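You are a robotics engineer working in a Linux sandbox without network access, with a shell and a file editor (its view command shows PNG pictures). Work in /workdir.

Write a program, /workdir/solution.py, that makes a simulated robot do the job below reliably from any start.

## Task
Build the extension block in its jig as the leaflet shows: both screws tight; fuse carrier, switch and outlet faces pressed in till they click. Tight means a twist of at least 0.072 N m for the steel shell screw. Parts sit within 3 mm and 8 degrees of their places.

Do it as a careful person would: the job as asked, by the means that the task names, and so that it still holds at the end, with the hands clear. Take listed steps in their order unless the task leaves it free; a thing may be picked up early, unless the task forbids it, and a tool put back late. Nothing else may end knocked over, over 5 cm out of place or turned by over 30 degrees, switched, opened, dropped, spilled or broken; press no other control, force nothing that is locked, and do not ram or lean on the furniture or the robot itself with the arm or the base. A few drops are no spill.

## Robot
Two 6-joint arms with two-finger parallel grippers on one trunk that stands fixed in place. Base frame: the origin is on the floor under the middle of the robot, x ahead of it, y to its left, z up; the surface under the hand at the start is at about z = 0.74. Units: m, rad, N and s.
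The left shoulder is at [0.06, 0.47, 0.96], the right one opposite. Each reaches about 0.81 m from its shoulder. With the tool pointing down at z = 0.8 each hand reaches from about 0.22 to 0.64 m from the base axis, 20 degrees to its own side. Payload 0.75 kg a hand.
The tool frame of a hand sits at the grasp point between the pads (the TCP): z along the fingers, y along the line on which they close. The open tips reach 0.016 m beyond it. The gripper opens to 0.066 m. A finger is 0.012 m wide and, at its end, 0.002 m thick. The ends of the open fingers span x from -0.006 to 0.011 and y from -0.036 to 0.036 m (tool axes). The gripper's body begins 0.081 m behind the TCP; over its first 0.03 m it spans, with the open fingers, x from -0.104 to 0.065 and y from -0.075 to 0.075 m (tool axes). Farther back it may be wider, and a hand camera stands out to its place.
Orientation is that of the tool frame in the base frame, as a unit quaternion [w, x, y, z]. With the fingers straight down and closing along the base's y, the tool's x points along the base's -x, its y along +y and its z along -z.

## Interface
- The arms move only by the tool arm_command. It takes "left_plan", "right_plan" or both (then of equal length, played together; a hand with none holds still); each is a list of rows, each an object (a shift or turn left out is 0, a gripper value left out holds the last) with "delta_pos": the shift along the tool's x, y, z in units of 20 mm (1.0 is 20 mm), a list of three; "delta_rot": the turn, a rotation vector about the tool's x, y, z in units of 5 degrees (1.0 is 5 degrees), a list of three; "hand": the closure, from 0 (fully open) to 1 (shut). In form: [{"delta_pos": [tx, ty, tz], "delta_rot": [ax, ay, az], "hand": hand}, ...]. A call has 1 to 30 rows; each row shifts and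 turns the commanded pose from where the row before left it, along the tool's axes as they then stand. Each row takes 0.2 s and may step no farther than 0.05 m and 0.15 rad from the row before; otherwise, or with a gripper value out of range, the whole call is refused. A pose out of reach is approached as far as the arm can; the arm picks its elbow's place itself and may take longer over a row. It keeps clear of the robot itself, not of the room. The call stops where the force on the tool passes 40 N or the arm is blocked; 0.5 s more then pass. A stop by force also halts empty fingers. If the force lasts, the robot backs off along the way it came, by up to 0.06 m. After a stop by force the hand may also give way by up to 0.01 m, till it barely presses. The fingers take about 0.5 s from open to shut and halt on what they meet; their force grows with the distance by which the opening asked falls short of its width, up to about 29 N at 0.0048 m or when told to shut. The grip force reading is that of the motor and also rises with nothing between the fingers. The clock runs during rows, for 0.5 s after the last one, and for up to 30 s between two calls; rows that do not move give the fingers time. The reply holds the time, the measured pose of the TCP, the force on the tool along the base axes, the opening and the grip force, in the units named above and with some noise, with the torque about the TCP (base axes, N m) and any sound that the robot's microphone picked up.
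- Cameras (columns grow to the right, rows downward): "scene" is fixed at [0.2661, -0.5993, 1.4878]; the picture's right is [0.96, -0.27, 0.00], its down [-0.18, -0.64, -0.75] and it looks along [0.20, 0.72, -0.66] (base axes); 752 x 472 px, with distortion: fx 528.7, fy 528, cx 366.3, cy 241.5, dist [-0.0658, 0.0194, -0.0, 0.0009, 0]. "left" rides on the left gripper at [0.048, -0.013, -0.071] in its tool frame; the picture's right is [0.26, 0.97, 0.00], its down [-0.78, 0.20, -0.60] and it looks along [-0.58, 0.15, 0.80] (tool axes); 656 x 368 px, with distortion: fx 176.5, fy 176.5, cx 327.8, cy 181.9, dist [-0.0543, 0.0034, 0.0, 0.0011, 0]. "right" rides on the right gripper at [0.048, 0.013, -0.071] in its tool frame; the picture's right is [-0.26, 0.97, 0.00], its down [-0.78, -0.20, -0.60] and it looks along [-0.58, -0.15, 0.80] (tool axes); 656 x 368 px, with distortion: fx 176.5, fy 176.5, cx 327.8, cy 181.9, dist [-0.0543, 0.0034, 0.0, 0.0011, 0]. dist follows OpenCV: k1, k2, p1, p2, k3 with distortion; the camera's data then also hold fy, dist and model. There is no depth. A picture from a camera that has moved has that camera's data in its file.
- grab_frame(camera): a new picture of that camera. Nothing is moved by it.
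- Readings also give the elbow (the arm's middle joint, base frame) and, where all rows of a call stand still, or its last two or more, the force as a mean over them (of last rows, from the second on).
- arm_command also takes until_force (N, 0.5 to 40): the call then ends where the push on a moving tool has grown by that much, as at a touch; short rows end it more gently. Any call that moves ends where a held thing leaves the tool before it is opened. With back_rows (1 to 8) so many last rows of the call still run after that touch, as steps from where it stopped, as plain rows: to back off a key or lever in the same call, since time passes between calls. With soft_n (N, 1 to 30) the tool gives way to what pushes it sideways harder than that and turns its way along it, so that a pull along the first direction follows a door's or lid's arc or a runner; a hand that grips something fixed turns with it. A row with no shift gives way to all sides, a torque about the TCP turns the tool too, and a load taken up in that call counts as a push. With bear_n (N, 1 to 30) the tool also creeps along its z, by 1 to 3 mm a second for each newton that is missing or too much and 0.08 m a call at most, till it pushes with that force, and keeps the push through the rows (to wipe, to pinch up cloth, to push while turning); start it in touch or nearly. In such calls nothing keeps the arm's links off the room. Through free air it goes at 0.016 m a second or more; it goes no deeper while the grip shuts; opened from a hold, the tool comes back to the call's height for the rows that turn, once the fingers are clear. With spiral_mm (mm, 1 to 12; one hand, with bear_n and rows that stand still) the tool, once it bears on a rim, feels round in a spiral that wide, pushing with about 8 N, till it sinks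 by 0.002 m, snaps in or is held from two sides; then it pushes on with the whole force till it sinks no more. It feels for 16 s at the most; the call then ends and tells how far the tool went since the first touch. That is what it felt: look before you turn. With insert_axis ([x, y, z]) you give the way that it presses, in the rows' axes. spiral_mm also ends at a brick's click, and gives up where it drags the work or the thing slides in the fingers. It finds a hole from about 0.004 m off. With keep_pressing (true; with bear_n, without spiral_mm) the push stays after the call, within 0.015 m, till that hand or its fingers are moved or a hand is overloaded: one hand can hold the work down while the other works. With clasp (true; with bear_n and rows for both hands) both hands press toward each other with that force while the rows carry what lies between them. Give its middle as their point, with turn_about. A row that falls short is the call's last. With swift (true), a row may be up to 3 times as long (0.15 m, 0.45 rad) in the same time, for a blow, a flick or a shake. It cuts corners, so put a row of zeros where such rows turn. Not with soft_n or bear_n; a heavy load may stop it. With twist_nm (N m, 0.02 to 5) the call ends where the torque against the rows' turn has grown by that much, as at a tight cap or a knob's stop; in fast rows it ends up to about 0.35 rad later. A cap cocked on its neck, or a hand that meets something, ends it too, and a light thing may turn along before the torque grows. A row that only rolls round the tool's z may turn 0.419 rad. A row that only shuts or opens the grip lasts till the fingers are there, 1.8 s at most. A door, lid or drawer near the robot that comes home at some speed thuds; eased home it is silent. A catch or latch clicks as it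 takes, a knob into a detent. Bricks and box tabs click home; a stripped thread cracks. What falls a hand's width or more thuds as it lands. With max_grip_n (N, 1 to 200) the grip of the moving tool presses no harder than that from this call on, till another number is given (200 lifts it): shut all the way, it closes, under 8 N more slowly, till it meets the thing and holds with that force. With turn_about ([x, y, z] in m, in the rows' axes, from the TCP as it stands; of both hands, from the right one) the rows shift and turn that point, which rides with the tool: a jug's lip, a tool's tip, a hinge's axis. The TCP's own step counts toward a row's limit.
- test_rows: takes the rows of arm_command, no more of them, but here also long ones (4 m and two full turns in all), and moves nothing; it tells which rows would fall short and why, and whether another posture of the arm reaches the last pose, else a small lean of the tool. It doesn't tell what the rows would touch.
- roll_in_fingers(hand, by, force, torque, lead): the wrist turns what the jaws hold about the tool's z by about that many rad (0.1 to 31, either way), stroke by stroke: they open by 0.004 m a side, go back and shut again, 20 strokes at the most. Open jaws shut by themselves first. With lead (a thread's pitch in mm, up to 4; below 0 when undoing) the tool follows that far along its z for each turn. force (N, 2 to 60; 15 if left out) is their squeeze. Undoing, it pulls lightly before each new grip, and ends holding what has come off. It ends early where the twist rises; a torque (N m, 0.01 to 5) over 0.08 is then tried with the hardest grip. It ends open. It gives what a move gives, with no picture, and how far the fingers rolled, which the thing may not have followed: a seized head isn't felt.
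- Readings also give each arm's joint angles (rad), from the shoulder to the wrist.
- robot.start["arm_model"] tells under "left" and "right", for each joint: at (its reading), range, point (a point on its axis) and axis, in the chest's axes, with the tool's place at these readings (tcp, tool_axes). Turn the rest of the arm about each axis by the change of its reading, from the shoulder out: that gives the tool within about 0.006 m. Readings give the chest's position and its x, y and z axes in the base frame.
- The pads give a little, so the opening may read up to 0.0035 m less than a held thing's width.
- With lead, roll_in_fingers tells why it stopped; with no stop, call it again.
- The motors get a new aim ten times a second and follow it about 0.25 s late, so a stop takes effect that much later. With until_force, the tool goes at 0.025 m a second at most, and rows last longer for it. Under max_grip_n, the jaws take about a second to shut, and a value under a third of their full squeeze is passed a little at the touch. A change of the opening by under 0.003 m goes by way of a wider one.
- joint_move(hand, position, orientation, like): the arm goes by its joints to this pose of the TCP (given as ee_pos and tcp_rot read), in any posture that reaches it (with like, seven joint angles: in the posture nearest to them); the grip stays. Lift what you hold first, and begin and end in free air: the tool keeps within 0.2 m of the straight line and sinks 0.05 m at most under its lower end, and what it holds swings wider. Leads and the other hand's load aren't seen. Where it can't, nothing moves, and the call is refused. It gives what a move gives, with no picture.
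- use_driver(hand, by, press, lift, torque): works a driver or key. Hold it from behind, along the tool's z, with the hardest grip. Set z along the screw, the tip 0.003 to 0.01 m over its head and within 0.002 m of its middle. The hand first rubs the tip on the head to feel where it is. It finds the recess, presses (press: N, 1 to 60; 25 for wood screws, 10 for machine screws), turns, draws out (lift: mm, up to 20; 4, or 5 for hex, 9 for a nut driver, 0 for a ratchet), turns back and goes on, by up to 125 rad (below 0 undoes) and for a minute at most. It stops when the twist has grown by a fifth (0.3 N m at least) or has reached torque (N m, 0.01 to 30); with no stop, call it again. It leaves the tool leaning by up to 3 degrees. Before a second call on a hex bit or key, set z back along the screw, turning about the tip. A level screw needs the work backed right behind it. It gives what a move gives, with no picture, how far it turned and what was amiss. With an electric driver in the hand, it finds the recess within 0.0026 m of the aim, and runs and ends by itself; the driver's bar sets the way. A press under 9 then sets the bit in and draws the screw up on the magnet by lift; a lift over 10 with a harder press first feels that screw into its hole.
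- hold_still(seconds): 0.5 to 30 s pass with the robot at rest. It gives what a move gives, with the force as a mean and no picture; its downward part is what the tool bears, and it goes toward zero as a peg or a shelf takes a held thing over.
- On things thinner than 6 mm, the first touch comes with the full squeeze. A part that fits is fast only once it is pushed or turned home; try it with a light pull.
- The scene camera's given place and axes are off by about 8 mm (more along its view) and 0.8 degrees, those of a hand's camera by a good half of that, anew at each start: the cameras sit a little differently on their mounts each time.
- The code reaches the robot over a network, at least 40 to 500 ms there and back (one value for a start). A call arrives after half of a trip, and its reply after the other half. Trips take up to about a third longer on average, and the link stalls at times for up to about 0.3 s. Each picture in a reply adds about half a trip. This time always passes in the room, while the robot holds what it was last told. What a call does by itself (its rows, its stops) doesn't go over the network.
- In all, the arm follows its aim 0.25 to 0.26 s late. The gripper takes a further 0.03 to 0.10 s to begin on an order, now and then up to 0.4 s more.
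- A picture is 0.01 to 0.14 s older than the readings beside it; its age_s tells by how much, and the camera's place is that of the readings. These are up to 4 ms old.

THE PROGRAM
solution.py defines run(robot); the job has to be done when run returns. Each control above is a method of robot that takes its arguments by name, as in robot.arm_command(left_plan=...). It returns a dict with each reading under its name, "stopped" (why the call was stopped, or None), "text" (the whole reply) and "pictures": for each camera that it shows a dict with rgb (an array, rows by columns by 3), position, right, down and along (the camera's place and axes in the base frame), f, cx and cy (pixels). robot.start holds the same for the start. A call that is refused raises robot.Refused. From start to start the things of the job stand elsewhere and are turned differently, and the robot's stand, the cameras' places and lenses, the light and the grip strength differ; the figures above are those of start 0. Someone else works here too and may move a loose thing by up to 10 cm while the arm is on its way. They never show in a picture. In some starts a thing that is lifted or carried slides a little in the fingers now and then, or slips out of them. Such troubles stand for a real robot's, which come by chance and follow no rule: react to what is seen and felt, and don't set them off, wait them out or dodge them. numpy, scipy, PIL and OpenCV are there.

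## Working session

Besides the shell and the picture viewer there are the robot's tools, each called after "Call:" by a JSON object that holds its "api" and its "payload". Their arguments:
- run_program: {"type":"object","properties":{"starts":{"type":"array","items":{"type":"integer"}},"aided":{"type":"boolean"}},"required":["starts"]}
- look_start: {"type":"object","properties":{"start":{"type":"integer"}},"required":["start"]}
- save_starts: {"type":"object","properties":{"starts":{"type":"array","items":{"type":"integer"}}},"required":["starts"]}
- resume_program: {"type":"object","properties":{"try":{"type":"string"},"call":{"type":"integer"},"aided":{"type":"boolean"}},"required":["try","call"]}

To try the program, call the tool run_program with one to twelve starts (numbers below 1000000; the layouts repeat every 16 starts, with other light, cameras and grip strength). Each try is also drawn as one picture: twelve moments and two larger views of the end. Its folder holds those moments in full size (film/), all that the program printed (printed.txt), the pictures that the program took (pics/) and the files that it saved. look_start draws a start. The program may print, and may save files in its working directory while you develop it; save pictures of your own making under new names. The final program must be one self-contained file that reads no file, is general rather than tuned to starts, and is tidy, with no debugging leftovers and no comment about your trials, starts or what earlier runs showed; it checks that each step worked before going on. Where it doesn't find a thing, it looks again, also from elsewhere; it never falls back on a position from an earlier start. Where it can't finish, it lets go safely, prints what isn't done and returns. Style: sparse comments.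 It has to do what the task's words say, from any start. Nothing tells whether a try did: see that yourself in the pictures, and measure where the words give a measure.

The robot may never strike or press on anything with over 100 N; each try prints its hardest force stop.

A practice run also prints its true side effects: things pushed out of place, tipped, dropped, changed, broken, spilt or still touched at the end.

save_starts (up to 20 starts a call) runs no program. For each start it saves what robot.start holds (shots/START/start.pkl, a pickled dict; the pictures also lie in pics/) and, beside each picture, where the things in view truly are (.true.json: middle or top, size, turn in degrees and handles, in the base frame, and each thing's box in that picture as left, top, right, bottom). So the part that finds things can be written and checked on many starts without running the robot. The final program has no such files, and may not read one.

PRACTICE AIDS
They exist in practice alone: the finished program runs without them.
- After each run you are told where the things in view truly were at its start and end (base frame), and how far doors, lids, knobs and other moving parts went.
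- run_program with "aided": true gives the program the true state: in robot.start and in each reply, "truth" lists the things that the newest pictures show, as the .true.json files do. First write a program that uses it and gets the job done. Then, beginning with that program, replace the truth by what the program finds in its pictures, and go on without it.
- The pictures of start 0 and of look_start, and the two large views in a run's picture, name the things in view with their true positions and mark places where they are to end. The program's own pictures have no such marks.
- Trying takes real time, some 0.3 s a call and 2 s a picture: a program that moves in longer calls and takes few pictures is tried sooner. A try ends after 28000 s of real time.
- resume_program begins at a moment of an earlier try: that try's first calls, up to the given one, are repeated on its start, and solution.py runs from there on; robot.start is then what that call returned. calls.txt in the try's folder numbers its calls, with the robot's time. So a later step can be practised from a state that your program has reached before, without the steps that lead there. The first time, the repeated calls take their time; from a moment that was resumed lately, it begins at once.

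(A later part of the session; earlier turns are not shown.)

```bash
cd /workdir; cat src/20_vision.py src/30_room.py src/40_arm.py
```

```text
# ---------------------------------------------------------------- pictures

class View:
    """One picture with the camera's pose T; range is how far (level, mm) each pixel sees, 0 on the fingers."""

    def __init__(self, picture, T):
        self.rgb, self.T = picture['rgb'], T
        self.K = np.array([[picture['f'], 0, picture['cx']], [0, picture['fy'], picture['cy']], [0, 0, 1]])
        self.dist = np.array(picture['dist'], float)
        self.range = np.full(self.rgb.shape[:2], 9999, np.int16)
        self.cache = {}

    def project(self, points):
        c = (np.asarray(points) - self.T[:3, 3]) @ self.T[:3, :3]
        depth = np.maximum(c[..., 2], .3 * norm(c))
        x, y = c[..., 0] / depth, c[..., 1] / depth
        r = x * x + y * y
        k1, k2, p1, p2, k3 = self.dist
        g = 1 + r * (k1 + r * (k2 + r * k3))
        return np.stack([self.K[0, 0] * (x * g + 2 * p1 * x * y + p2 * (r + 2 * x * x)) + self.K[0, 2],
                         self.K[1, 1] * (y * g + p1 * (r + 2 * y * y) + 2 * p2 * x * y) + self.K[1, 2]], -1)

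    def rays(self, pixels):
        flat = cv2.undistortPointsIter(np.array(pixels, float).reshape(-1, 1, 2), self.K, self.dist, None, None,
                                       (3, 20, 1e-7)).reshape(-1, 2)
        return unit(np.c_[flat, np.ones(len(flat))] @ self.T[:3, :3].T)

    def sees(self, points, uv=None):
        offset = np.asarray(points) - self.T[:3, 3]
        uv = self.project(points) if uv is None else uv
        (u, v), (rows, columns) = np.moveaxis(uv, -1, 0), self.range.shape
        inside = (u > 3) & (u < columns - 4) & (v > 3) & (v < rows - 4) & (offset @ self.T[:3, 2] > .33 * norm(offset))
        reach = self.range[((v + .5) * inside).astype(int), ((u + .5) * inside).astype(int)]
        return inside & (np.hypot(offset[..., 0], offset[..., 1]) < reach * MM)

    def channel(self, name):
        if name not in self.cache:
            self.cache[name] = CHANNELS[name](self).astype(np.float32)
        return self.cache[name]

    def gradient(self, name, blur):
        if (name, blur) not in self.cache:
            image = cv2.GaussianBlur(self.channel(name), (0, 0), blur)
            self.cache[name, blur] = [np.atleast_3d(g) * blur for g in np.gradient(image, axis=(1, 0))]
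        return self.cache[name, blur]


def greenness(view):
    rgb = cv2.GaussianBlur(view.rgb.astype(np.float32), (0, 0), .8)
    return np.clip((rgb[..., 1] - rgb[..., 0]) / (rgb[..., 1] + rgb[..., 0] + 20), -.1, .12) * 2


CHANNELS = {
    'colour': lambda view: np.sqrt(view.rgb / np.float32(255) + .02),
    'log': lambda view: np.log(view.rgb.mean(2) + 60),
    'green': greenness,
}


def sample(image, uv, how=cv2.INTER_CUBIC):
    uv = uv.astype(np.float32)
    return cv2.remap(image, uv[..., 0], uv[..., 1], how, borderMode=cv2.BORDER_REPLICATE)


def edge_peaks(image, uv, normal, span, polarity):
    """Offsets and strengths of the edges met along each normal; a known polarity damps the others."""
    steps = np.arange(-span - 1, span + 1.01, .5)
    line = uv[:, None] + steps[None, :, None] * normal[:, None]
    along = normal[:, None, ::-1] * [1, -1]
    profile = np.atleast_3d(sum(sample(image, line + k * along) for k in (-1, 0, 1)) / 3)
    change = profile[:, 2:] - profile[:, :-2]
    g = np.sqrt((change ** 2).mean(2)) * np.where(change.mean(2) * polarity[:, None] < 0, .15, 1)
    before, middle, after = g[:, :-2], g[:, 1:-1], g[:, 2:]
    peak = (middle >= before) & (middle > after)
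    return steps[2:-2] + peak * .25 * (after - before) / np.maximum(2 * middle - after - before, 1e-6), middle * peak


def edge_terms(view, shape, T, edges, span, pivot):
    """For each edge sample: how the pose moves it in the picture, the peaks near it, and its weight."""
    points = apply(T, edges.points)
    uv = view.project(points)
    slope = np.stack([view.project(points + 1e-5 * axis) - uv for axis in (X, Y, Z)], 1) * 1e5
    along = np.einsum('nk,nkj->nj', edges.spans @ T[:3, :3].T, slope)
    normal = unit(along[:, ::-1] * [1, -1])
    push = np.einsum('nkj,nj->nk', slope, normal)
    sign = np.where((push * (edges.side @ T[:3, :3].T)).sum(1) < 0, -1, 1)[:, None]
    offsets, strengths = edge_peaks(view.channel(shape.channel), uv, normal * sign, span, edges.shade * shape.polar)
    return np.c_[push, np.cross(points - pivot, push)] * sign, offsets, strengths, np.minimum(norm(along) / 3, 1)


def pull_to_edges(terms, span, prior, moved):
    """The step that best takes the samples to their peaks, its certainty, and each sample's support."""
    J, offsets, strengths, length = (np.concatenate(part) for part in zip(*terms))
    appeal = strengths ** 2.5 / (strengths ** 2 + .03 ** 2)
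    step = np.zeros(len(prior))
    for scale in np.geomspace(span * .7, max(.4, span * .25), 6):
        pull = appeal * np.exp(-.5 * ((offsets - (J @ step)[:, None]) / scale) ** 2)
        total = pull.sum(1)
        support = length * total / (total + .08)
        weighted = J * (support / (3 * scale ** 2))[:, None]
        info = weighted.T @ J
        step = np.linalg.solve(info + prior, weighted.T @ ((pull * offsets).sum(1) / (total + 1e-9)) - prior @ moved)
    return step, Record(info=info, score=support.sum() / length.sum(), count=length.sum())


def certainty(spread, axes=np.eye(3)):
    """spread: a pose's doubt in mm and degrees along the axes."""
    frame = np.kron(np.eye(2), axes)
    return frame @ np.diag(1 / (np.array(spread) * np.repeat([MM, DEG], 3)) ** 2) @ frame.T


def fit(shapes, T, views, spread, spans=(5, 3, 2, 1.5), axes=np.eye(3), pivot=(0, 0, 0)):
    """Moves shapes that share a pose onto the pictures' edges; they turn about the pivot, a point of theirs."""
    start, result = T @ pose(p=pivot), Record(T=T, score=0, info=np.zeros((6, 6)), count=0)
    for k, span in enumerate(spans):
        if k % 3 == 0:
            seen = [(view, shape, edges) for view in views for shape in shapes for edges in [shape.edges(T, view)]
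                    if len(edges.points) > 5]
        if seen:
            centre = T @ pose(p=pivot)
            terms = [edge_terms(view, shape, T, edges, span, centre[:3, 3]) for view, shape, edges in seen]
            step, result = pull_to_edges(terms, span, certainty(spread, axes), gap(start, centre))
            result.T = T = nudged(T, step, centre[:3, 3])
    return result


def lattice(reach, step):
    return np.array(list(itertools.product(*[np.arange(-(r // step), r // step + 1) * step for r in reach]))) * MM


def edge_match(shape, T, views, shifts, blur=1., most=120):
    """How well the shape's edges lie on the pictures' edges, for each of the shifts."""
    total, weight = np.zeros(len(shifts)), 1e-9
    for view in views:
        edges = shape.edges(T, view)
        if len(edges.points) < 6:
            continue
        few = slice(None, None, 1 + len(edges.points) // most)
        points = apply(T, edges.points[few])
        uv = view.project(points)
        along = view.project(points + edges.spans[few] @ T[:3, :3].T) - uv
        length = norm(along) * few.step
        normal = unit(along[:, ::-1] * [1, -1])
        aside = view.project(points + .1 * MM * unit(edges.side[few]) @ T[:3, :3].T) - uv
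        nx, ny = (normal * np.sign((aside * normal).sum(1))[:, None]).T[..., None].astype(np.float32)
        moved = view.project((points + shifts[:, None]).astype(np.float32))
        gx, gy = (np.atleast_3d(sample(g, moved, cv2.INTER_LINEAR)) for g in view.gradient(shape.channel, blur))
        across, aslant = gx * nx + gy * ny, gx * ny - gy * nx
        strength = np.maximum(np.sqrt((across ** 2).mean(2)) - np.sqrt((aslant ** 2).mean(2)), 0)
        if shape.polar:
            strength *= across.mean(2) * edges.shade[few] >= 0
        total += strength / (strength + .015) @ length
        weight += length.sum()
    return total / weight


class FingerOutline:
    channel, polar = 'log', True

    def __init__(self, width):
        rows = [np.c_[np.linspace(a, b, n), np.tile(np.r_[unit(b - a) * 4, np.cross(Y, unit(b - a)) * turn], (n, 1))]
                for sign in (-1, 1) for *ends, n, turn in FINGER_LINES for a, b in [on_finger(ends, sign, width)]]
        self.rows = np.vstack(rows) * MM

    def edges(self, T, view):
        rows = self.rows[view.sees(apply(T, self.rows[:, :3]))]
        return Record(points=rows[:, :3], spans=rows[:, 3:6], side=rows[:, 6:], shade=np.ones(len(rows)))


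def find_mount(views, width):
    """Where the camera truly sits on the hand, from the fingers' outline; the views hold its given place."""
    fingers, shifts = FingerOutline(width), lattice((13, 13, 13), 1.5)
    match = edge_match(fingers, np.eye(4), views, shifts, 2.) - (norm(shifts) / .08) ** 2
    found = fit([fingers], pose(p=shifts[match.argmax()]), views, (3, 3, 3, .3, .3, .3), (6, 4, 3, 2, 2))
    return inv(found.T) @ views[0].T, found.score


def hand_mask(view, mount, width):
    fingers = Shape([on_finger(solid, sign, width) for sign in (-1, 1) for solid in FINGER], step=100)
    rows, columns = view.range.shape
    pixels = np.mgrid[1.5:rows:4, 1.5:columns:4][::-1].reshape(2, -1).T
    hit = fingers.cast(mount[:3, 3], view.rays(pixels) @ view.T[:3, :3] @ mount[:3, :3].T)[0] < 9
    soft = cv2.resize(hit.reshape(rows // 4, columns // 4).astype(np.float32), (columns, rows))
    return (cv2.GaussianBlur(soft, (0, 0), 2.5) < .1) * np.int16(9999)


# ---------------------------------------------------------------- what the arms must keep clear of

def finger_points():
    points = []
    for back in (0, 3, 7, 12, 18, 26, 36, 48, 62, 78):
        slope = min(back, 72)
        points += list(fill((-1.3 - .36 * slope, 8.3 + .26 * slope), (.1 * slope, min(2.4 + .44 * slope, 26)),
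                            (16 - back, 16 - back), 5 + back / 4))
    return np.array(points)


FINGER_POINTS = finger_points()
HAND_POINTS = np.vstack([fill((-26, 26), (-62, 62), (-100, -84), 18), fill((30, 60), (-22, 22), (-100, -76), 16),
                         fill((-104, -62), (-19, 19), (-125, -96), 14), fill((-60, 28), (-26, 26), (-150, -105), 24)])


@functools.lru_cache(200)
def hand_points(width):
    return np.vstack([on_finger(FINGER_POINTS, sign, width) for sign in (-1, 1)] + [HAND_POINTS]) * MM


def block(frame, x, y, z, radius=0, name=''):
    """A box given by its ranges in the frame (mm), grown by the radius."""
    low, high = np.array([x, y, z], float).T
    return Record(T=frame @ pose(p=(low + high) / 2 * MM), half=(high - low) / 2 * MM, radius=radius * MM, name=name)


def around(frame, points, name=''):
    return block(frame, *zip(points.min(0), points.max(0)), name=name)


def driver(frame, x, y):
    return [block(frame, (x, x), (y, y), (122, 196), 17, 'driver'), block(frame, (x, x), (y, y), (58, 120), 4, 'driver'),
            around(frame, box(x, y, 30, 30, 0, 58), 'driver')]


TALL = ('bench', 'leaflet', 'driver')


class Obstacles:
    def __init__(self, blocks):
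        self.blocks, self.nearby = blocks, {}
        self.R = np.hstack([b.T[:3, :3] for b in blocks]).astype(np.float32)
        self.origin = np.hstack([b.T[:3, 3] @ b.T[:3, :3] for b in blocks]).astype(np.float32)
        self.half = np.hstack([b.half for b in blocks]).astype(np.float32)
        self.radius = np.array([b.radius for b in blocks], np.float32)

    def near(self, point, reach):
        key = tuple((point / .04).round())
        if key not in self.nearby:
            close = self.distances(np.array([key]) * .04)[0] < reach
            self.nearby[key] = Obstacles([b for b, keep in zip(self.blocks, close) if keep or b.name in TALL])
        return self.nearby[key]

    def distances(self, points):
        """From each point to each block; below zero inside."""
        d = (np.abs(points.astype(np.float32) @ self.R - self.origin) - self.half).reshape(len(points), -1, 3)
        outside = np.maximum(d, 0)
        inside = np.minimum(np.maximum(np.maximum(d[..., 0], d[..., 1]), d[..., 2]), 0)
        return np.sqrt(np.einsum('nbk,nbk->nb', outside, outside)) + inside - self.radius

    def arm_clearance(self, side, q, points):
        T, elbow, wrist, _ = chain(side, q)
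        links = np.vstack([np.linspace(elbow, wrist, 13), np.linspace(wrist, wrist + .06 * T[:3, 2], 4)])
        return min(self.distances(apply(T, points)).min(), self.distances(links).min() - .033)

    def hide(self, eye, points):
        """Whether a block stands between the eye and each point."""
        steps = np.linspace(.12, .9, 14)[:, None, None]
        between = (points + (eye - points) * steps).reshape(-1, 3)
        return (self.distances(between).min(1) < 0).reshape(len(steps), -1).any(0)


# ---------------------------------------------------------------- one arm

class Trouble(Exception):
    """A step did not work out; the caller retries."""


class Lost(Trouble):
    """The part is not where it was thought to be."""


OPEN = .066
STIFFNESS = np.array([65, 200, 200, 40, 200, 13])
PARKED = {side: pose(downward(np.pi), [.27, sign * .47, 1.09]) for side, sign in (('left', 1), ('right', -1))}


def quaternion_pose(position, q):
    w, v = q[0], np.array(q[1:], float)
    return pose(rot(unit(v) * 2 * np.arctan2(norm(v), w)), position)


def camera_pose(picture):
    u, _, vt = np.linalg.svd(np.array([picture['right'], picture['down'], picture['along']]).T)
    return pose(u @ vt, picture['position'])


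def between(A, B, step, turn=.08):
    """Poses on the straight way from A to B, without A."""
    way = gap(A, B)
    n = int(max(1, np.ceil(norm(way[:3]) / step), np.ceil(norm(way[3:]) / turn)))
    return [nudged(A, way * k / n) for k in range(1, n + 1)]


class Arm:
    """Poses are true ones: the readings plus the joint offsets that the calibration finds."""

    def __init__(self, robot, side):
        self.robot, self.side, self.sounds = robot, side, []
        self.offset = self.usual_offset = np.zeros(6)
        self.read(robot.start)
        self.aim, self.goal = self.read_pose, self.q
        self.heading = self.slack = self.lag = np.zeros(6)
        self.opening, self.part = OPEN, None
        self.picture = robot.start['pictures'][side]
        self.given_mount = inv(self.read_pose) @ camera_pose(self.picture)
        self.mount = self.seen_mount = self.given_mount
        self.masks, self.mat_colour = {}, None

    def read(self, reply):
        self.reply = reply
        self.read_pose = quaternion_pose(reply[self.side + '_ee_pos'], reply[self.side + '_tcp_rot'])
        self.width = reply[self.side + '_gripper_width']
        self.sounds += re.findall(r'snap|pop|crack', ' '.join(re.findall(r'heard: .*', reply['text'])))

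    @property
    def q(self):
        return inverse(self.side, self.read_pose) + self.offset

    @property
    def T(self):
        return forward(self.side, self.q)

    def correct(self, offset):
        self.goal, self.offset = self.goal - self.offset + offset, offset

    def points(self):
        load = [apply(inv(self.part.grip), self.part.kind.skin)] if self.part else []
        return np.vstack([hand_points(self.opening), *load])

    def friction(self, q):
        """How far each joint's command has to lead it."""
        reach = np.hypot(*(chain(self.side, q)[2] - SHOULDER[self.side])[:2])
        band = .003 + .02 * reach
        return np.array([0, -band, .006, 0, -.006, 0]) + self.heading * [.0046, band, .007, .0035, .003, .005]

    def send(self, aims, hand=None, **options):
        """Plays commanded poses; returns why the arm stopped early, if it did."""
        steps = []
        for T in aims:
            steps += between(steps[-1] if steps else self.aim, T, .047, .145)
        for first in range(0, len(steps), 30):
            rows = []
            for T in steps[first:first + 30]:
                move, self.aim = inv(self.aim) @ T, T
                rows.append({'delta_pos': (move[:3, 3] / .02).tolist(), 'delta_rot': (rotvec(move) / (5 * DEG)).tolist()})
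                if hand is not None:
                    rows[-1]['hand'] = float(hand)
            self.read(self.robot.arm_command(**{self.side + '_plan': rows}, **options))
            if self.reply['stopped']:
                self.aim, self.goal = self.read_pose, self.q
                return self.reply['stopped']

    def play(self, path, opening=None, force=(0, 0, 0), **options):
        """Follows joint positions, leading each joint by its friction and by the force to be exerted."""
        aims = []
        for q, push in zip(path, np.broadcast_to(force, (len(path), 3))):
            self.slack = np.clip(self.slack + (q - self.goal) / 5e-4, -1, 1)
            self.heading, self.goal = np.where(np.abs(self.slack) == 1, self.slack, self.heading), q
            lead = jacobian(self.side, q, forward(self.side, q)[:3, 3])[:3].T @ push / STIFFNESS
            aims.append(forward(self.side, q - self.offset + self.friction(q) + self.lag + lead))
        if opening is not None:
            self.opening = opening
        return self.send(aims, None if opening is None else 1 - opening / OPEN, **options)

    def move(self, *poses, step=.012, fine=False, **options):
        return self.play(self.line(*poses, step=step, fine=fine), **options)

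    def stay(self, rows, **options):
        return self.play([self.goal] * rows, **options)

    def settle(self):
        """Goes on from where the arm is; the waist rests in the middle of its friction."""
        self.goal = self.q
        self.heading, self.slack = self.heading * [0, 1, 1, 1, 1, 1], self.slack * [0, 1, 1, 1, 1, 1]

    def trim(self):
        """Learns from how far the free arm has missed its goal."""
        self.lag = np.clip(self.lag + (self.goal - self.q) * [0, .8, .6, .6, .6, .6], -.02, .02)
        self.settle()

    def without_waist(self, T):
        """T swung about the fingertips into the arm's present plane, since the waist only moves in jerks."""
        tips, wrist, waist = apply(T, .022 * Z), apply(T, -HAND * Z), self.goal[0]
        for _ in range(2):
            swing = level(waist + np.pi / 2) @ (wrist - SHOULDER[self.side]) / (wrist - tips)[2]
            T = nudged(T, np.r_[0, 0, 0, level(waist) * swing], tips)
            wrist = apply(T, -HAND * Z)
        return T

    def line(self, *poses, step=.012, fine=False, start=None):
        ends = [forward(self.side, self.goal) if start is None else start]
        ends += [self.without_waist(T) if fine else T for T in poses]
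        return [inverse(self.side, T) for a, b in zip(ends, ends[1:]) for T in between(a, b, step)]

    def sweep(self, q0, q1, step=.012):
        """The straight way in joint space, without its start."""
        probes = [forward(self.side, q) for q in np.linspace(q0, q1, 5)]
        steps = np.array([gap(a, b) for a, b in zip(probes, probes[1:])])
        n = int(np.ceil(4 * max(norm(steps[:, :3]).max(), norm(steps[:, 3:]).max() * .15, 1e-6) / step))
        return np.linspace(q0, q1, n + 1)[1:]

    def raised(self, q, height):
        T = forward(self.side, q)
        T[2, 3] = max(T[2, 3], height)
        inward = unit((SHOULDER[self.side] - T[:3, 3]) * [1, 1, 0])
        for pull in np.arange(0, .2, .01):
            if inverse(self.side, shifted(T, inward * pull))[2] > .6:
                break
        return np.clip(inverse(self.side, shifted(T, inward * pull)), LOWEST, HIGHEST)

    def route(self, goal, obstacles, margin):
        """Joint positions between which the straight ways to the goal are free, or None."""
        points, start = self.points(), self.goal
        ends = [(obstacles.arm_clearance(self.side, q, points), forward(self.side, q)[:3, 3]) for q in (start, goal)]

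        def free(q):
            tip = forward(self.side, q)[:3, 3]
            need = min(margin, *(clearance - .002 + .1 * norm(tip - end) for clearance, end in ends))
            return obstacles.arm_clearance(self.side, q, points) > need

        def clear(*way):
            return all(free(q) for a, b in zip(way, way[1:]) for path in [self.sweep(a, b)]
                       for k in (2, 0, 1, 3) for q in path[k::4])

        low = max(end[2] for _, end in ends)
        for via in [[]] + [[self.raised(start, z), self.raised(goal, z)] for z in (low + .025, .88, .94, 1.02) if z > low]:
            if clear(start, *via, goal):
                return [start, *via, goal]
        trees = [[start]], [[goal]]
        for k in range(500):
            own, other = trees[k % 2], trees[1 - k % 2]
            way = own[RANDOM.integers(len(own))]
            step = (RANDOM.normal(size=6) + [0, 0, 1, 0, 0, 0]) * [.04, .04, .04, .2, .2, .4] * RANDOM.uniform(.2, 1.3)
            q = inverse(self.side, nudged(forward(self.side, way[-1]), step))
            if allowed(q) and norm(q - way[-1]) < 1.5 and clear(way[-1], q):
                own.append(way + [q])
                rest = min(other, key=lambda end: norm(end[-1] - q) - 5 * forward(self.side, end[-1])[2, 3])
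                if clear(q, rest[-1]):
                    way = (own[-1] + rest[::-1])[::1 - 2 * (k % 2)]
                    for i in range(len(way) - 2, 0, -1):
                        if clear(way[i - 1], way[i + 1]):
                            del way[i]
                    return way

    def paced(self, way, obstacles):
        """One joint position for each row; slow where there is little room."""
        points, rows = self.points(), []
        for a, b in zip(way, way[1:]):
            path = np.vstack([a, self.sweep(a, b)])
            poses = [forward(self.side, q) for q in path]
            steps = np.array([gap(P, Q) for P, Q in zip(poses, poses[1:])])
            speed = np.clip([.7 * obstacles.arm_clearance(self.side, q, points) for q in path[1:]], .012, .036)
            time = np.r_[0, np.cumsum(np.maximum(norm(steps[:, :3]), norm(steps[:, 3:]) * .27) / speed + 1e-6)]
            ticks = np.linspace(0, time[-1], int(time[-1]) + 2)[1:]
            rows += [a + (b - a) * share for share in np.interp(ticks, time, np.linspace(0, 1, len(time)))] + [b]
        return rows

    def look(self):
        self.picture = self.robot.grab_frame(camera=self.side)['pictures'][self.side]
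        return self.view()

    def view(self):
        view = View(self.picture, np.eye(4))
        view.arm, view.width = self, self.width
        view.read_q = inverse(self.side, camera_pose(self.picture) @ inv(self.given_mount))
        self.locate(view)
        key = round(self.width / MM)
        if key not in self.masks:
            self.masks[key] = hand_mask(view, self.seen_mount, key * MM)
        view.range = self.masks[key]
        return view

    def locate(self, view):
        view.tool = forward(self.side, view.read_q + self.offset)
        view.T = view.tool @ self.mount

    def find_camera(self, pictures):
        self.seen_mount, score = find_mount([View(p, self.given_mount) for p in pictures], self.width)
        self.mount, self.masks = self.seen_mount, {}
        return score
```

```bash
cd /workdir; cat src/50_survey.py src/55_finding.py
```

```text
# ---------------------------------------------------------------- finding the board, calibrating, looking around

USUAL_JIG = at(550, 20, 752, -90 * DEG)
AREA = ((-320, 320), (-285, 190))
DOUBT = np.r_[np.tile([.025] * 3 + [.06] * 3 + [.0006] * 3 + [.004] * 3, 2), .1, .1, .002, .1]


def find_mat(view):
    """The jig's pose from one picture, without more than a rough idea of where it stands."""
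    cell = 8
    xs, ys = np.arange(-520, 521, cell), np.arange(-380, 301, cell)
    ground = np.stack([*np.meshgrid(xs, ys), np.zeros((len(ys), len(xs)))], -1) * MM
    fits = []
    for yaw in np.arange(-12, 13, 4) * DEG:
        frame = USUAL_JIG @ at(yaw=yaw)
        points = apply(frame, ground)
        green = np.where(sample(view.channel('green'), view.project(points)) > .06, 1., -1.) * view.sees(points)
        inner, outer = (cv2.boxFilter(green, -1, ((MAT[2] + rim) // cell | 1, (MAT[3] + rim) // cell | 1), normalize=False)
                        for rim in (0, 80))
        score = (3 * inner - 2 * outer) - 1e3 * (norm(ground - [0, MAT[1] * MM, 0]) > .2)
        row, column = np.unravel_index(score.argmax(), score.shape)
        fits.append((score.max(), frame @ at(xs[column], ys[row] - MAT[1])))
    results = []
    for _, T in sorted(fits, key=lambda f: -f[0])[:3]:
        results.append(fit([MAT_SHAPE], T, [view], (25, 25, 15, 4, 4, 4), (24, 18, 12, 8, 5, 3)))
    return max(results, key=lambda r: r.score)


class Survey:
    """Keeps the arms calibrated against the board and plans where to look from."""

    def __init__(self, robot):
        self.arms = {side: Arm(robot, side) for side in SHOULDER}
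        self.jig = self.home = USUAL_JIG
        self.views, self.solution = [], np.zeros(len(DOUBT))

    def furniture(self, sunk=0):
        home, jig = self.home, self.jig
        leaflet = home @ pose(rot(-X * 30 * DEG), np.array([0, 128, -BOARD_THICKNESS]) * MM)
        return ([block(home, (-900, 900), (-300, 500), (-100, -BOARD_THICKNESS - sunk), name='bench'),
                 block(leaflet, (-245, 245), (0, 30), (0, 300), name='leaflet'),
                 block(leaflet, (250, 830), (-10, 30), (0, 300), name='leaflet'),
                 block(leaflet, (-800, -320), (-20, 30), (0, 300), name='leaflet'),
                 block(home, (312, 850), (-170, 80), (-12, 0), name='neighbour'),
                 block(home, (350, 850), (-170, 80), (0, 40), name='neighbour'),
                 block(home, (-770, -330), (-150, 50), (-12, 0), name='neighbour'),
                 block(home, (-770, -348), (-150, 50), (0, 42), name='neighbour'),
                 around(jig, box(*BOARD, -20, -sunk), 'board')]
                + driver(home, 334, 24) + driver(jig, 237, -107)
                + [around(jig, solid, 'fixture') for solid in STOPS + FIXTURES[:2]])

    def obstacles(self):
        return Obstacles(self.furniture() + [block(self.jig, (-300, 330), (-280, 130), (0, 35))])

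    def go(self, arm, goal, opening=None, margin=.02):
        for other in self.arms.values():
            if other is not arm and norm(other.T[:3, 3] - PARKED[other.side][:3, 3]) > .05:
                self.travel(other, inverse(other.side, PARKED[other.side]), None, margin)
        self.travel(arm, goal, opening, margin)

    def travel(self, arm, goal, opening, margin):
        arm.correct(arm.usual_offset)
        obstacles = self.obstacles()
        way = arm.route(goal, obstacles, margin)
        if way is None:
            raise Trouble('no free way')
        arm.lag = np.zeros(6)
        if arm.play(arm.paced(way, obstacles), opening):
            raise Trouble('the arm was stopped on its way')

    def adopt(self, x):
        """x: joint offsets, camera mounts and the jig's pose, each in units of its doubt."""
        self.solution, x = x, x * DOUBT
        for arm, own in zip(self.arms.values(), x[:24].reshape(2, 12)):
            arm.usual_offset, arm.mount = own[:6], nudged(arm.seen_mount, own[6:], .016 * Z)
            arm.correct(arm.usual_offset)
        self.jig = self.home = nudged(USUAL_JIG, np.r_[x[24:27], 0, 0, x[27]])
        for view in self.views:
            view.arm.locate(view)

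    def slopes(self):
        """How the jig moves, as each view has it, with the calibration's unknowns."""
        x, jig, cameras, columns = self.solution, self.jig, [view.T for view in self.views], []
        for change in np.eye(len(x)) * .01:
            self.adopt(x + change)
            columns.append([gap(jig, T @ inv(view.T) @ self.jig) * 100 for T, view in zip(cameras, self.views)])
        self.adopt(x)
        return np.transpose(columns, (1, 2, 0))

    def calibrate(self, spans):
        """Brings the mat's and the lower shell's edges into place in all views at once."""
        slopes = self.slopes()
        for span in spans:
            terms = []
            for view, slope in zip(self.views, slopes):
                for shape in [MAT_SHAPE] + [LOWER] * (span < 7):
                    edges = shape.edges(self.jig, view)
                    if len(edges.points) > 5:
                        J, *rest = edge_terms(view, shape, self.jig, edges, span, self.jig[:3, 3])
                        terms.append((J @ slope, *rest))
            self.adopt(self.solution + pull_to_edges(terms, span, np.eye(len(DOUBT)) * 4, self.solution)[0])

    def start_from(self, view, jig):
        """Makes the calibration agree with the jig as the newest view shows it."""
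        seen, weight = inv(view.T) @ jig, certainty((1, 1, 1, .5, .5, .5))
        for _ in range(3):
            slopes = self.slopes()
            info = np.eye(len(DOUBT)) + sum(slope.T @ weight @ slope for slope in slopes)
            pull = slopes[-1].T @ weight @ gap(self.jig, view.T @ seen)
            self.adopt(self.solution + np.linalg.solve(info, pull - self.solution))

    def first_look(self, arm):
        sign = np.sign(SHOULDER[arm.side][1])
        for x, y, z, yaw, pitch in ((.44, .13, 1.05, 0, -25), (.4, .05, 1.08, 0, -35), (.36, .15, 1.08, 180, 0),
                                    (.45, .2, 1.08, -40, -30)):
            goal = inverse(arm.side, pose(downward(sign * yaw * DEG, pitch * DEG), [x, sign * y, z]))
            self.go(arm, goal, OPEN)
            pictures = [arm.picture]
            arm.look()
            arm.find_camera(pictures + [arm.picture])
            view = arm.view()
            found = find_mat(view)
            if found.score > .5:
                self.views.append(view)
                self.start_from(view, found.T)
                return self.calibrate((6, 4, 3))
        raise Trouble('the work board was not found')

    def sight(self, arm, q, points, obstacles):
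        """Pixels per millimetre with which the camera would show each point."""
        view = View(arm.picture, forward(arm.side, q) @ arm.mount)
        view.range = arm.masks[min(arm.masks, key=lambda key: abs(key * MM - arm.opening))]
        offset = view.T[:3, 3] - points
        sharp = view.K[0, 0] * MM / norm(offset) * np.sqrt(np.maximum(unit(offset)[:, 2], 0)) * view.sees(points)
        good = sharp > 0
        if good.any():
            sharp[good] *= ~obstacles.hide(view.T[:3, 3], points[good])
        return sharp

    def viewpoints(self, arm, targets, distances, count, margin):
        """Random free arm positions that have one of the targets in view."""
        obstacles, points, found = self.obstacles(), arm.points(), []
        for _ in range(40 * count):
            R = rot(level(RANDOM.uniform(0, 360) * DEG) * RANDOM.uniform(0, 38) * DEG)
            R = R @ downward(RANDOM.uniform(0, 360) * DEG)
            eye = arm.mount[:3, 3] + unit(Z + X * RANDOM.uniform(-.3, .1)) * RANDOM.uniform(*distances)
            q = inverse(arm.side, pose(R, targets[RANDOM.integers(len(targets))] - R @ eye))
            if allowed(q) and q[2] > .6 and q[4] > .5 and obstacles.arm_clearance(arm.side, q, points) > margin:
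                found.append(q)
                if len(found) == count:
                    break
        return found

    def tour(self, arm, points, count, distances, screens, margin):
        """Goes to the places that show the points best, each from more than one side; yields at each."""
        options = self.viewpoints(arm, points, distances, 20 + 18 * count, margin)
        if not options:
            return
        sights = np.minimum([self.sight(arm, q, points, screens) for q in options], .136 / distances[0]) ** 2
        sides = unit(np.array([(forward(arm.side, q) @ arm.mount)[:3, 3] for q in options]) - points.mean(0))
        best, fresh, chosen = np.zeros((2, len(points))), np.ones(len(options)), []
        for _ in range(min(count, len(options))):
            gain = (np.maximum(sights - best[0], 0) + .6 * (np.clip(sights, best[1], best[0]) - best[1]) + .1 * sights)
            k = np.argmax((gain.sum(1) + 1e-6) * fresh)
            chosen.append(options[k])
            best = np.sort(np.vstack([best, sights[k]]), 0)[:0:-1]
            fresh *= np.minimum(norm(sides - sides[k]) / .6, 1)
        while chosen:
            q = chosen.pop(int(np.argmin([norm((q - arm.goal) * [3, 3, 2, 1, 1, 1]) for q in chosen])))
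            try:
                self.go(arm, q, OPEN, .85 * margin)
            except Trouble:
                continue
            yield

    def tour_half(self, arm):
        xs, ys = (np.arange(low + 20, high, 40) for low, high in AREA)
        points = apply(self.home, np.array([[x, y, 0] for x in xs for y in ys]) * MM)
        mine = norm(points - SHOULDER[arm.side]) < norm(points - SHOULDER[arm.side] * [1, -1, 1]) + .05
        drivers = Obstacles([b for b in self.furniture() if b.name == 'driver'])
        return self.tour(arm, points[mine], 7, (.16, .32), drivers, .04)

    def scan(self):
        """Looks at the whole work area from several sides with both hands, calibrating on the way."""
        for arm in self.arms.values():
            self.first_look(arm)
            for done, _ in enumerate(self.tour_half(arm)):
                self.views.append(arm.look())
                self.calibrate((16, 10, 6) if done < 3 else (8, 4))
        self.calibrate((4, 3, 2, 1.5))


# ---------------------------------------------------------------- finding the parts

# Red over green, blue over green and brightness, as logarithms relative to the mat: their means and spreads.
COLOURS = {
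    'mat': ((0, 0, 0), (.045, .035, .45)),
    'bench': ((.26, -.02, .35), (.035, .027, .25)),
    'wood': ((.42, -.27, .1), (.08, .07, .4)),
    'white': ((.23, .02, .72), (.035, .027, .17)),
    'grey': ((.21, .07, -.2), (.04, .035, .33)),
    'black': ((.17, .03, -1.1), (.09, .08, .3)),
    'red': ((1.2, -.05, -.5), (.3, .1, .5)),
    'blue': ((-.25, .45, -.1), (.17, .1, .5)),
    'pink': ((.44, .06, .45), (.06, .04, .35)),
    'brass': ((.33, -.65, -.6), (.1, .17, .5)),
}
SURE = .85


def tints(view):
    logs = cv2.GaussianBlur(np.log(view.rgb + np.float32(8)), (0, 0), .6)
    raw = cv2.transform(logs, np.array([[1, -1, 0], [0, -1, 1], [1 / 3] * 3]))
    few = raw[::3, ::3][view.range[::3, ::3] > 0]
    if view.arm.mat_colour is None:
        view.arm.mat_colour = np.median(few[(few[:, 0] < -.07) & (few[:, 1] < .05)], 0)
    mat = few[(np.abs(few - view.arm.mat_colour) < (.06, .06, .6)).all(1)]
    return raw - (np.median(mat, 0) if len(mat) > 300 else view.arm.mat_colour)


def spots(view, tint):
    """How much each pixel differs from nearly all of a ring around it, as a screw's do."""
    rows, columns = np.indices(view.range.shape, np.float32)
    drop = sum(k * w for k, w in zip(((columns - view.K[0, 2]) / view.K[0, 0], (rows - view.K[1, 2]) / view.K[1, 1], 1),
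                                     -view.T[2, :3]))
    radius = np.clip(view.K[0, 0] * .0105 * drop / (view.T[2, 3] - USUAL_JIG[2, 3]), 3, 40).astype(np.float32)
    scaled = tint / np.float32([.1, .06, .17])
    differences = []
    for angle in np.arange(12) * 30 * DEG:
        other = cv2.remap(scaled, columns + radius * float(np.cos(angle)), rows + radius * float(np.sin(angle)),
                          cv2.INTER_LINEAR, borderMode=cv2.BORDER_REPLICATE)
        differences.append(cv2.transform((other - scaled) ** 2, np.ones((1, 3))))
    third = np.partition(np.dstack(differences), 2)[..., 2]
    return third / (third + .7) / (1 + ((tint[..., 0] - .21) / .14) ** 4 + ((tint[..., 1] - .03) / .1) ** 4)


def chance(view, colours):
    """A picture of how likely each pixel has one of the colours, from 0 to 255."""
    if 'mat' not in view.cache:
        tint = tints(view)
        odds = {name: 1 / (1 + cv2.transform((tint - np.float32(mean)) ** 2, np.array([spread]) ** -2.) / 6) ** 4
                for name, (mean, spread) in COLOURS.items()}
        total = sum(odds.values()) + 1e-5
        view.cache.update({name: (255 * part / total).astype(np.uint8) for name, part in odds.items()})
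    if colours == ['steel'] and 'steel' not in view.cache:
        view.cache['steel'] = (255 * spots(view, tints(view))).astype(np.uint8)
    return sum(view.cache[name] for name in colours)


def masked(view, solids, behind=False):
    """The view with the given convex solids blanked out, or only what lies behind them."""
    view = copy.copy(view)
    view.range = view.range.copy()
    for points in solids:
        offset = points - view.T[:3, 3]
        if (offset @ view.T[:3, 2] > .33 * norm(offset)).any():
            hull, cover = cv2.convexHull(view.project(points).round().astype(np.int32)), np.zeros(view.range.shape, np.uint8)
            cv2.polylines(cv2.fillConvexPoly(cover, hull, 1), [hull], True, 1, 3)
            np.minimum(view.range, np.int16(behind * norm(offset.mean(0)[:2]) / MM), view.range, where=cover > 0)
    return view


def presence(kind, views, points):
    """How well the views agree that each point (an array of rows and columns) has the kind's colour."""
    total, weight = 0, 2.5
    for view in views:
        uv = view.project(points)
        near = view.sees(points, uv) * .32 / norm(points - view.T[:3, 3]) ** 2
        total = total + near * sample(chance(view, kind.colours), uv, cv2.INTER_LINEAR) / 255
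        weight = weight + near
    return total / weight


def peaks(kind, image, cell):
    """Where a map of the kind's colour looks like the kind seen from above."""
    if kind is not UPPER:
        return cv2.GaussianBlur(image, (0, 0), .15 * kind.size / cell)
    best = 0
    for yaw in np.arange(0, 360, 6) * DEG:
        kernel = np.zeros((65, 65))
        for points, sign in (kind.inner, 1), (kind.outer, -1):
            index = (points @ rot(Z * yaw).T / cell).round().astype(int) + 32
            np.add.at(kernel, (index[:, 1], index[:, 0]), sign / len(points))
        best = np.maximum(best, cv2.filter2D(cv2.GaussianBlur(image, (0, 0), .8), -1, kernel))
    return best


def agreement(kind, T, views):
    """How much more of the kind's colour lies within its outline than around it; likewise for its patch."""
    sums = np.zeros((4, 2))
    for view in views:
        ray = unit(apply(T, kind.middle) - view.T[:3, 3])
        u = unit(np.cross(ray, T[:3, np.argmax(kind.high - kind.low)] + 1e-3))
        axes = np.array([u, np.cross(ray, u)])
        flat = (kind.outer @ T[:3, :3].T) @ axes.T
        grid = np.stack(np.meshgrid(*np.linspace(flat.min(0), flat.max(0), 36).T), -1).reshape(-1, 2)
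        points = apply(T, kind.middle) + grid @ axes
        points = points[view.sees(points)]
        if len(points) < 30:
            continue
        origin = apply(inv(T), view.T[:3, 3])
        rays = unit(apply(inv(T), points) - origin)
        depth = kind.shape.cast(origin, rays)[0]
        uv, weight = view.project(points)[None], norm(origin) ** -2
        groups = [(depth < 9, depth == 9, kind.colours)]
        if kind.patch:
            hits = (origin + rays * depth[:, None]) / MM
            on = ((hits > kind.patch[0].min(0)) & (hits < kind.patch[0].max(0))).all(1)
            groups.append((on, ~on & (depth < 9), kind.patch[1]))
        for k, (inside, outside, colours) in enumerate(groups):
            values = sample(chance(view, colours), uv, cv2.INTER_LINEAR)[0] / 255
            sums[2 * k:2 * k + 2] += [[weight * values[where].sum(), weight * where.sum()] for where in (inside, outside)]
    means = sums[:, 0] / (sums[:, 1] + 1e-9)
    return means[0] - means[1], means[2] - means[3]


def inside_board(points):
    """How far each point (jig frame) lies within the board's outline."""
    return (np.array(BOARD[2:]) / 2 * MM - np.abs(points[..., :2] - np.array(BOARD[:2]) * MM)).min(-1)


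def flat_poses(kind):
    if kind is SCREW:
        return [np.eye(3), rot(Y * 81.5 * DEG), rot(Y * np.pi)]
    sides = [rot(X * np.pi / 2), rot(Y * np.pi / 2)] + [rot(-X * np.pi / 2), rot(-Y * np.pi / 2)] * (kind is SLEEVE)
    return [np.eye(3), rot(X * np.pi)] + sides[:{FACE: 0, UPPER: 0, STRIP: 1}.get(kind, 4)]


class Finder(Survey):
    def __init__(self, robot):
        super().__init__(robot)
        self.parts = []

    def resting(self, kind, R, spots):
        """The heights of a part's middle at which it touches the board or the bench."""
        rims = np.vstack([fill(*zip(solid.min(0), solid.max(0)), 14 if kind.size < .1 else 30) for solid in
                          kind.shape.solids]) * MM if kind is not SCREW else kind.shape.corners
        points = (rims - kind.middle) @ np.swapaxes(R, -1, -2) + (spots * [1, 1, 0])[..., None, :]
        ground = self.jig[2, 3] - BOARD_THICKNESS * MM * (inside_board(apply(inv(self.jig), points)) < .0025)
        return (ground - points[..., 2]).max(-1)

    def guesses(self, kind, views, spot, loose):
        """Poses near the spot that fill the space of the kind's colour, found by random climbing."""
        cell = np.clip(kind.size / 50, .0015, .004)
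        reach = .62 * kind.size + .014
        low = np.r_[spot[:2] - reach, self.jig[2, 3] - .013]
        shape = (np.array([2 * reach, 2 * reach, .08 if loose else .058]) / cell).astype(int)
        cells = low + cell * np.moveaxis(np.indices(shape), 0, -1)
        volume = presence(kind, views, cells.reshape(shape[0], -1, 3)).reshape(shape)
        probes = np.vstack([kind.inner, kind.outer])
        weights = np.r_[np.full(len(kind.inner), 1 / len(kind.inner)), np.full(len(kind.outer), -1 / len(kind.outer))]

        def rate(R, p):
            rest = self.resting(kind, R, p)
            p[..., 2] = np.maximum(p[..., 2], rest) if loose else rest
            index = np.clip((probes @ np.swapaxes(R, -1, -2) + (p - low)[..., None, :]) / cell + .5, 0, shape - 1)
            return volume[tuple(np.moveaxis(index.astype(int), -1, 0))] @ weights

        def turns(vectors):
            return Rotation.from_rotvec(vectors.reshape(-1, 3)).as_matrix().reshape(*vectors.shape, 3)

        flats = flat_poses(kind)
        tips = flats + [np.eye(3)] * 2 + flats[1:] * loose
        sector = np.tile(np.arange(4), len(tips))
        tilting = np.repeat(np.arange(len(tips)) >= len(flats), 4)
        lean = np.c_[tilting, tilting, 0 * tilting][:, None] * min(.45, .025 / kind.size)
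        size = (len(sector), 70, 3)
        R = (turns(RANDOM.normal(size=size) * lean)
             @ turns(Z * (sector[:, None, None] + RANDOM.random(size)[..., :1]) * np.pi / 2) @ np.repeat(tips, 4, 0)[:, None])
        p = spot + RANDOM.normal(size=size) * (.003 + .06 * kind.size)
        for scale in np.geomspace(1, .1, 10):
            score = rate(R, p)
            pick = np.arange(len(R)), score.argmax(1)
            R, p, score = R[pick], p[pick], score[pick]
            noise = RANDOM.normal(size=(2, len(R), 24, 3)) * scale * (np.arange(24) > 0)[:, None]
            found = sorted(zip(score, tilting, R, p), key=lambda entry: .03 * entry[1] - entry[0])
            R = turns(noise[0] * (lean * .5 + Z * min(.35, .03 / kind.size))) @ R[:, None]
            p = p[:, None] + noise[1] * (.003 + .03 * kind.size)
        poses = []
        for score, tilted, R, p in found:
            T = pose(R, p - R @ kind.middle)
            if score > max(.7 * found[0][0], .05) and not any(
                    norm(gap(T, other @ twin)[3:]) < .25 and flat != tilted for other, flat in poses for twin in kind.twins):
                poses.append((T, not tilted))
        return poses[:8]

    def weigh(self, kind, T, flat, views, spread=None):
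        """Fits a guess to the edges and rates it."""
        spread = spread or ((3, 3, .6, .3, .3, 8) if flat else (3, 3, 2, 8, 8, 8))
        found = fit([kind.shape], T, views, spread, (3, 2, 1.5), pivot=kind.middle)
        found.colour, patch = agreement(kind, found.T, views)
        found.flat = flat
        found.worth = (found.score + .7 * found.colour + .3 * patch + .04 * flat + .02 * np.round(found.T[2, 2]))
        return found

    def identify(self, kind, views, spot, loose=False):
        points = spot + lattice([kind.size * .4 / MM] * 2 + [0], kind.size * .4 / MM)
        sights = [view.sees(points).mean() ** 2 / norm(view.T[:3, 3] - spot) for view in views]
        views = [views[k] for k in np.argsort(sights)[::-1] if sights[k] > .1][:7]
        fits = [self.weigh(kind, T, flat, views[:4]) for T, flat in self.guesses(kind, views, spot, loose)] if views else []
        return max(fits, key=lambda found: found.worth, default=None)

    def screened(self, kind, views, others):
        """The views without what could be taken for the kind."""
        solids = [solid for part in others for solid in part.solids() if part.kind is kind or kind in (SLEEVE, SCREW)]
        if kind in (UPPER, SLEEVE, SCREW):
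            solids += [apply(self.jig, solid * MM) for solid in (slab(220, 56, 6, 0, 18), box(-100, 0, 10, 10, 0, 27),
                                                                 box(79, 0, 10, 10, 0, 27))]
        tall = [apply(frame, solid * MM) for frame, x, y in ((self.jig, 237, -107), (self.home, 334, 24))
                for solid in (box(x, y, 30, 30, 0, 58), box(x, y, 32, 32, 108, 208))]
        return [masked(masked(view, solids), tall, True) for view in views]

    def detect(self, kind, views, others, count, loose=False, margin=-12):
        """The likeliest parts of a kind in the views, the best first."""
        cell = 2 if kind is SCREW else 4
        xs, ys = (np.arange(low - margin, high + margin, cell) for low, high in AREA)
        ground = apply(self.home, np.stack([*np.meshgrid(xs, ys), np.zeros((len(ys), len(xs)))], -1) * MM)
        ground[..., 2] -= BOARD_THICKNESS * MM * (inside_board(apply(inv(self.jig), ground)) < 0)
        views, found = self.screened(kind, views, others), []
        heights = {SCREW: (.004, .017), UPPER: (.011, .022)}.get(kind, (.012,)) + (.025, .034) * loose
        layers = [peaks(kind, presence(kind, views, ground + Z * h), cell * MM) for h in heights]
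        score, layer = np.max(layers, 0), np.argmax(layers, 0)
        walls = Obstacles([b for b in self.furniture() if b.name in ('leaflet', 'neighbour')])
        for _ in range(count + 10):
            peak = np.unravel_index(score.argmax(), score.shape)
            spot = ground[peak] + Z * heights[layer[peak]]
            if score[peak] < .05 or sum(f.worth > .95 for f in found) >= count or len(found) > count + 3:
                break
            score[norm(ground - ground[peak]) < .008 + .25 * kind.size] = 0
            best = self.identify(kind, views, spot, loose) if walls.distances(spot[None]).min() > 0 else None
            if best:
                found.append(best)
                views = [masked(view, Part(kind, best.T).solids()) for view in views] if best.worth > .75 else views
                score[norm((ground - apply(best.T, kind.middle))[..., :2]) < .5 * kind.size * (best.worth > .75)] = 0
        return sorted(found, key=lambda f: -f.worth)

    def shell(self):
        return CLOSED if any(part.kind is UPPER and part.seat is not None for part in self.parts) else LOWER

    def look(self, arm, exact=False):
        """A close picture, in which the board, or the shell alone, tells where the hand truly is."""
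        view = arm.look()
        if arm.part:
            arm.part.T = view.tool @ inv(arm.part.grip)
        clear = [masked(view, [solid for part in self.parts if part.kind is not UPPER or part.seat is None
                               for solid in part.solids()])]
        shell, pivot, T = self.shell(), apply(inv(self.jig), view.tool[:3, 3]), self.jig
        stages = [([MAT_SHAPE], (2, 2, 1.2, .25, .25, .25), (8, 5)), ([MAT_SHAPE, shell], (1.5, 1.5, 1, .2, .2, .2), (4, 3, 2))]
        for shapes, spread, spans in stages + [([shell], (.7, .7, .5, .1, .1, .2), (2, 1.5, 1.5))] * exact:
            found = fit(shapes, T, clear, spread, spans, pivot=pivot)
            T = found.T
        arm.correct(wrap(inverse(arm.side, self.jig @ inv(T) @ view.tool) - view.read_q))
        before = view.tool  #D
        arm.locate(view)
        note('   look', found.score, int(found.count), (gap(before, view.tool) * 1e3).round(1))  #D
        picture(view, [(MAT_SHAPE, self.jig), (shell, self.jig)], 'look')  #D
        return view

    def inspect(self, spot, reach, count, distances):
        """Pictures of a spot's surroundings from several sides."""
        arm = min(self.arms.values(), key=lambda arm: norm(spot - SHOULDER[arm.side]))
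        points = np.r_[spot[:2], self.jig[2, 3] + .008] + lattice((reach, reach, 0), reach / 2)
        screens = Obstacles([b for b in self.obstacles().blocks if b.name in ('driver', 'shell', 'neighbour')])
        return [self.look(arm) for _ in self.tour(arm, points, count, distances, screens, .03)]

    def find(self, part, views=(), spots=None):
        """Looks for a part until close pictures confirm it: where it was, then around there, then everywhere."""
        kind, views, loose = part.kind, list(views), not views
        others = [other for other in self.parts if other is not part]
        spots, tried, best = [part.centre] if spots is None else list(spots), [], None
        for scope in 'near', 'wide', 'wide', None:
            for spot in spots:
                close = self.inspect(spot, 400 * kind.size + 8, 3, (.12 + .3 * kind.size, .17 + .3 * kind.size))
                found = self.identify(kind, self.screened(kind, close, others), spot, loose)
                note('  find', kind.name, scope, found and (found.worth, found.score, found.colour), found and DEV.robot.err(kind, found.T))  #D
                [picture(view, [(kind.shape, found.T)], 'find') for view in close if found]  #D
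                if found and found.worth > SURE:
                    return part.place(found.T)
                best = found if found and (best is None or found.worth > best.worth) else best
                views, tried = views + close, tried + [spot]
            if scope == 'near':
                views += self.inspect(part.centre, 120, 3, (.17, .28))
            elif scope:
                views = [self.look(arm) for arm in self.arms.values() for _ in self.tour_half(arm)]
            spots = [apply(found.T, kind.middle) for found in self.detect(kind, views, others, 1, loose, 0)] if scope else []
            spots = [spot for spot in spots if scope == 'wide' or all(norm(spot - old) > .008 for old in tried)][:2]
        if best is None or best.worth < .6:
            raise Trouble(f'the {kind.name} was not found')
        part.place(best.T)

    def take_stock(self):
        doubts = []
        for kind in FACE, FUSE, SWITCH, STRIP, UPPER, SLEEVE, SCREW:
            count = len(kind.seats)
            found = self.detect(kind, self.views, self.parts, count)
            spare = [apply(f.T, kind.middle) for f in found[count:count + 2]]
            for k in range(count):
                part = Part(kind, found[k].T if k < len(found) else self.jig @ at(0, -110))
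                self.parts.append(part)
                note('stock', kind.name, k < len(found) and (round(found[k].worth, 2), found[k].flat), DEV.robot.err(kind, part.T))  #D
                if k >= len(found) or found[k].worth < 1 or part.T[2, 2] < .7:
                    doubts.append((part, [part.centre] + spare))
        for view in self.views:
            view.cache.clear()
        for part, spots in doubts:
            self.find(part, self.views, spots)
        self.views = []
```

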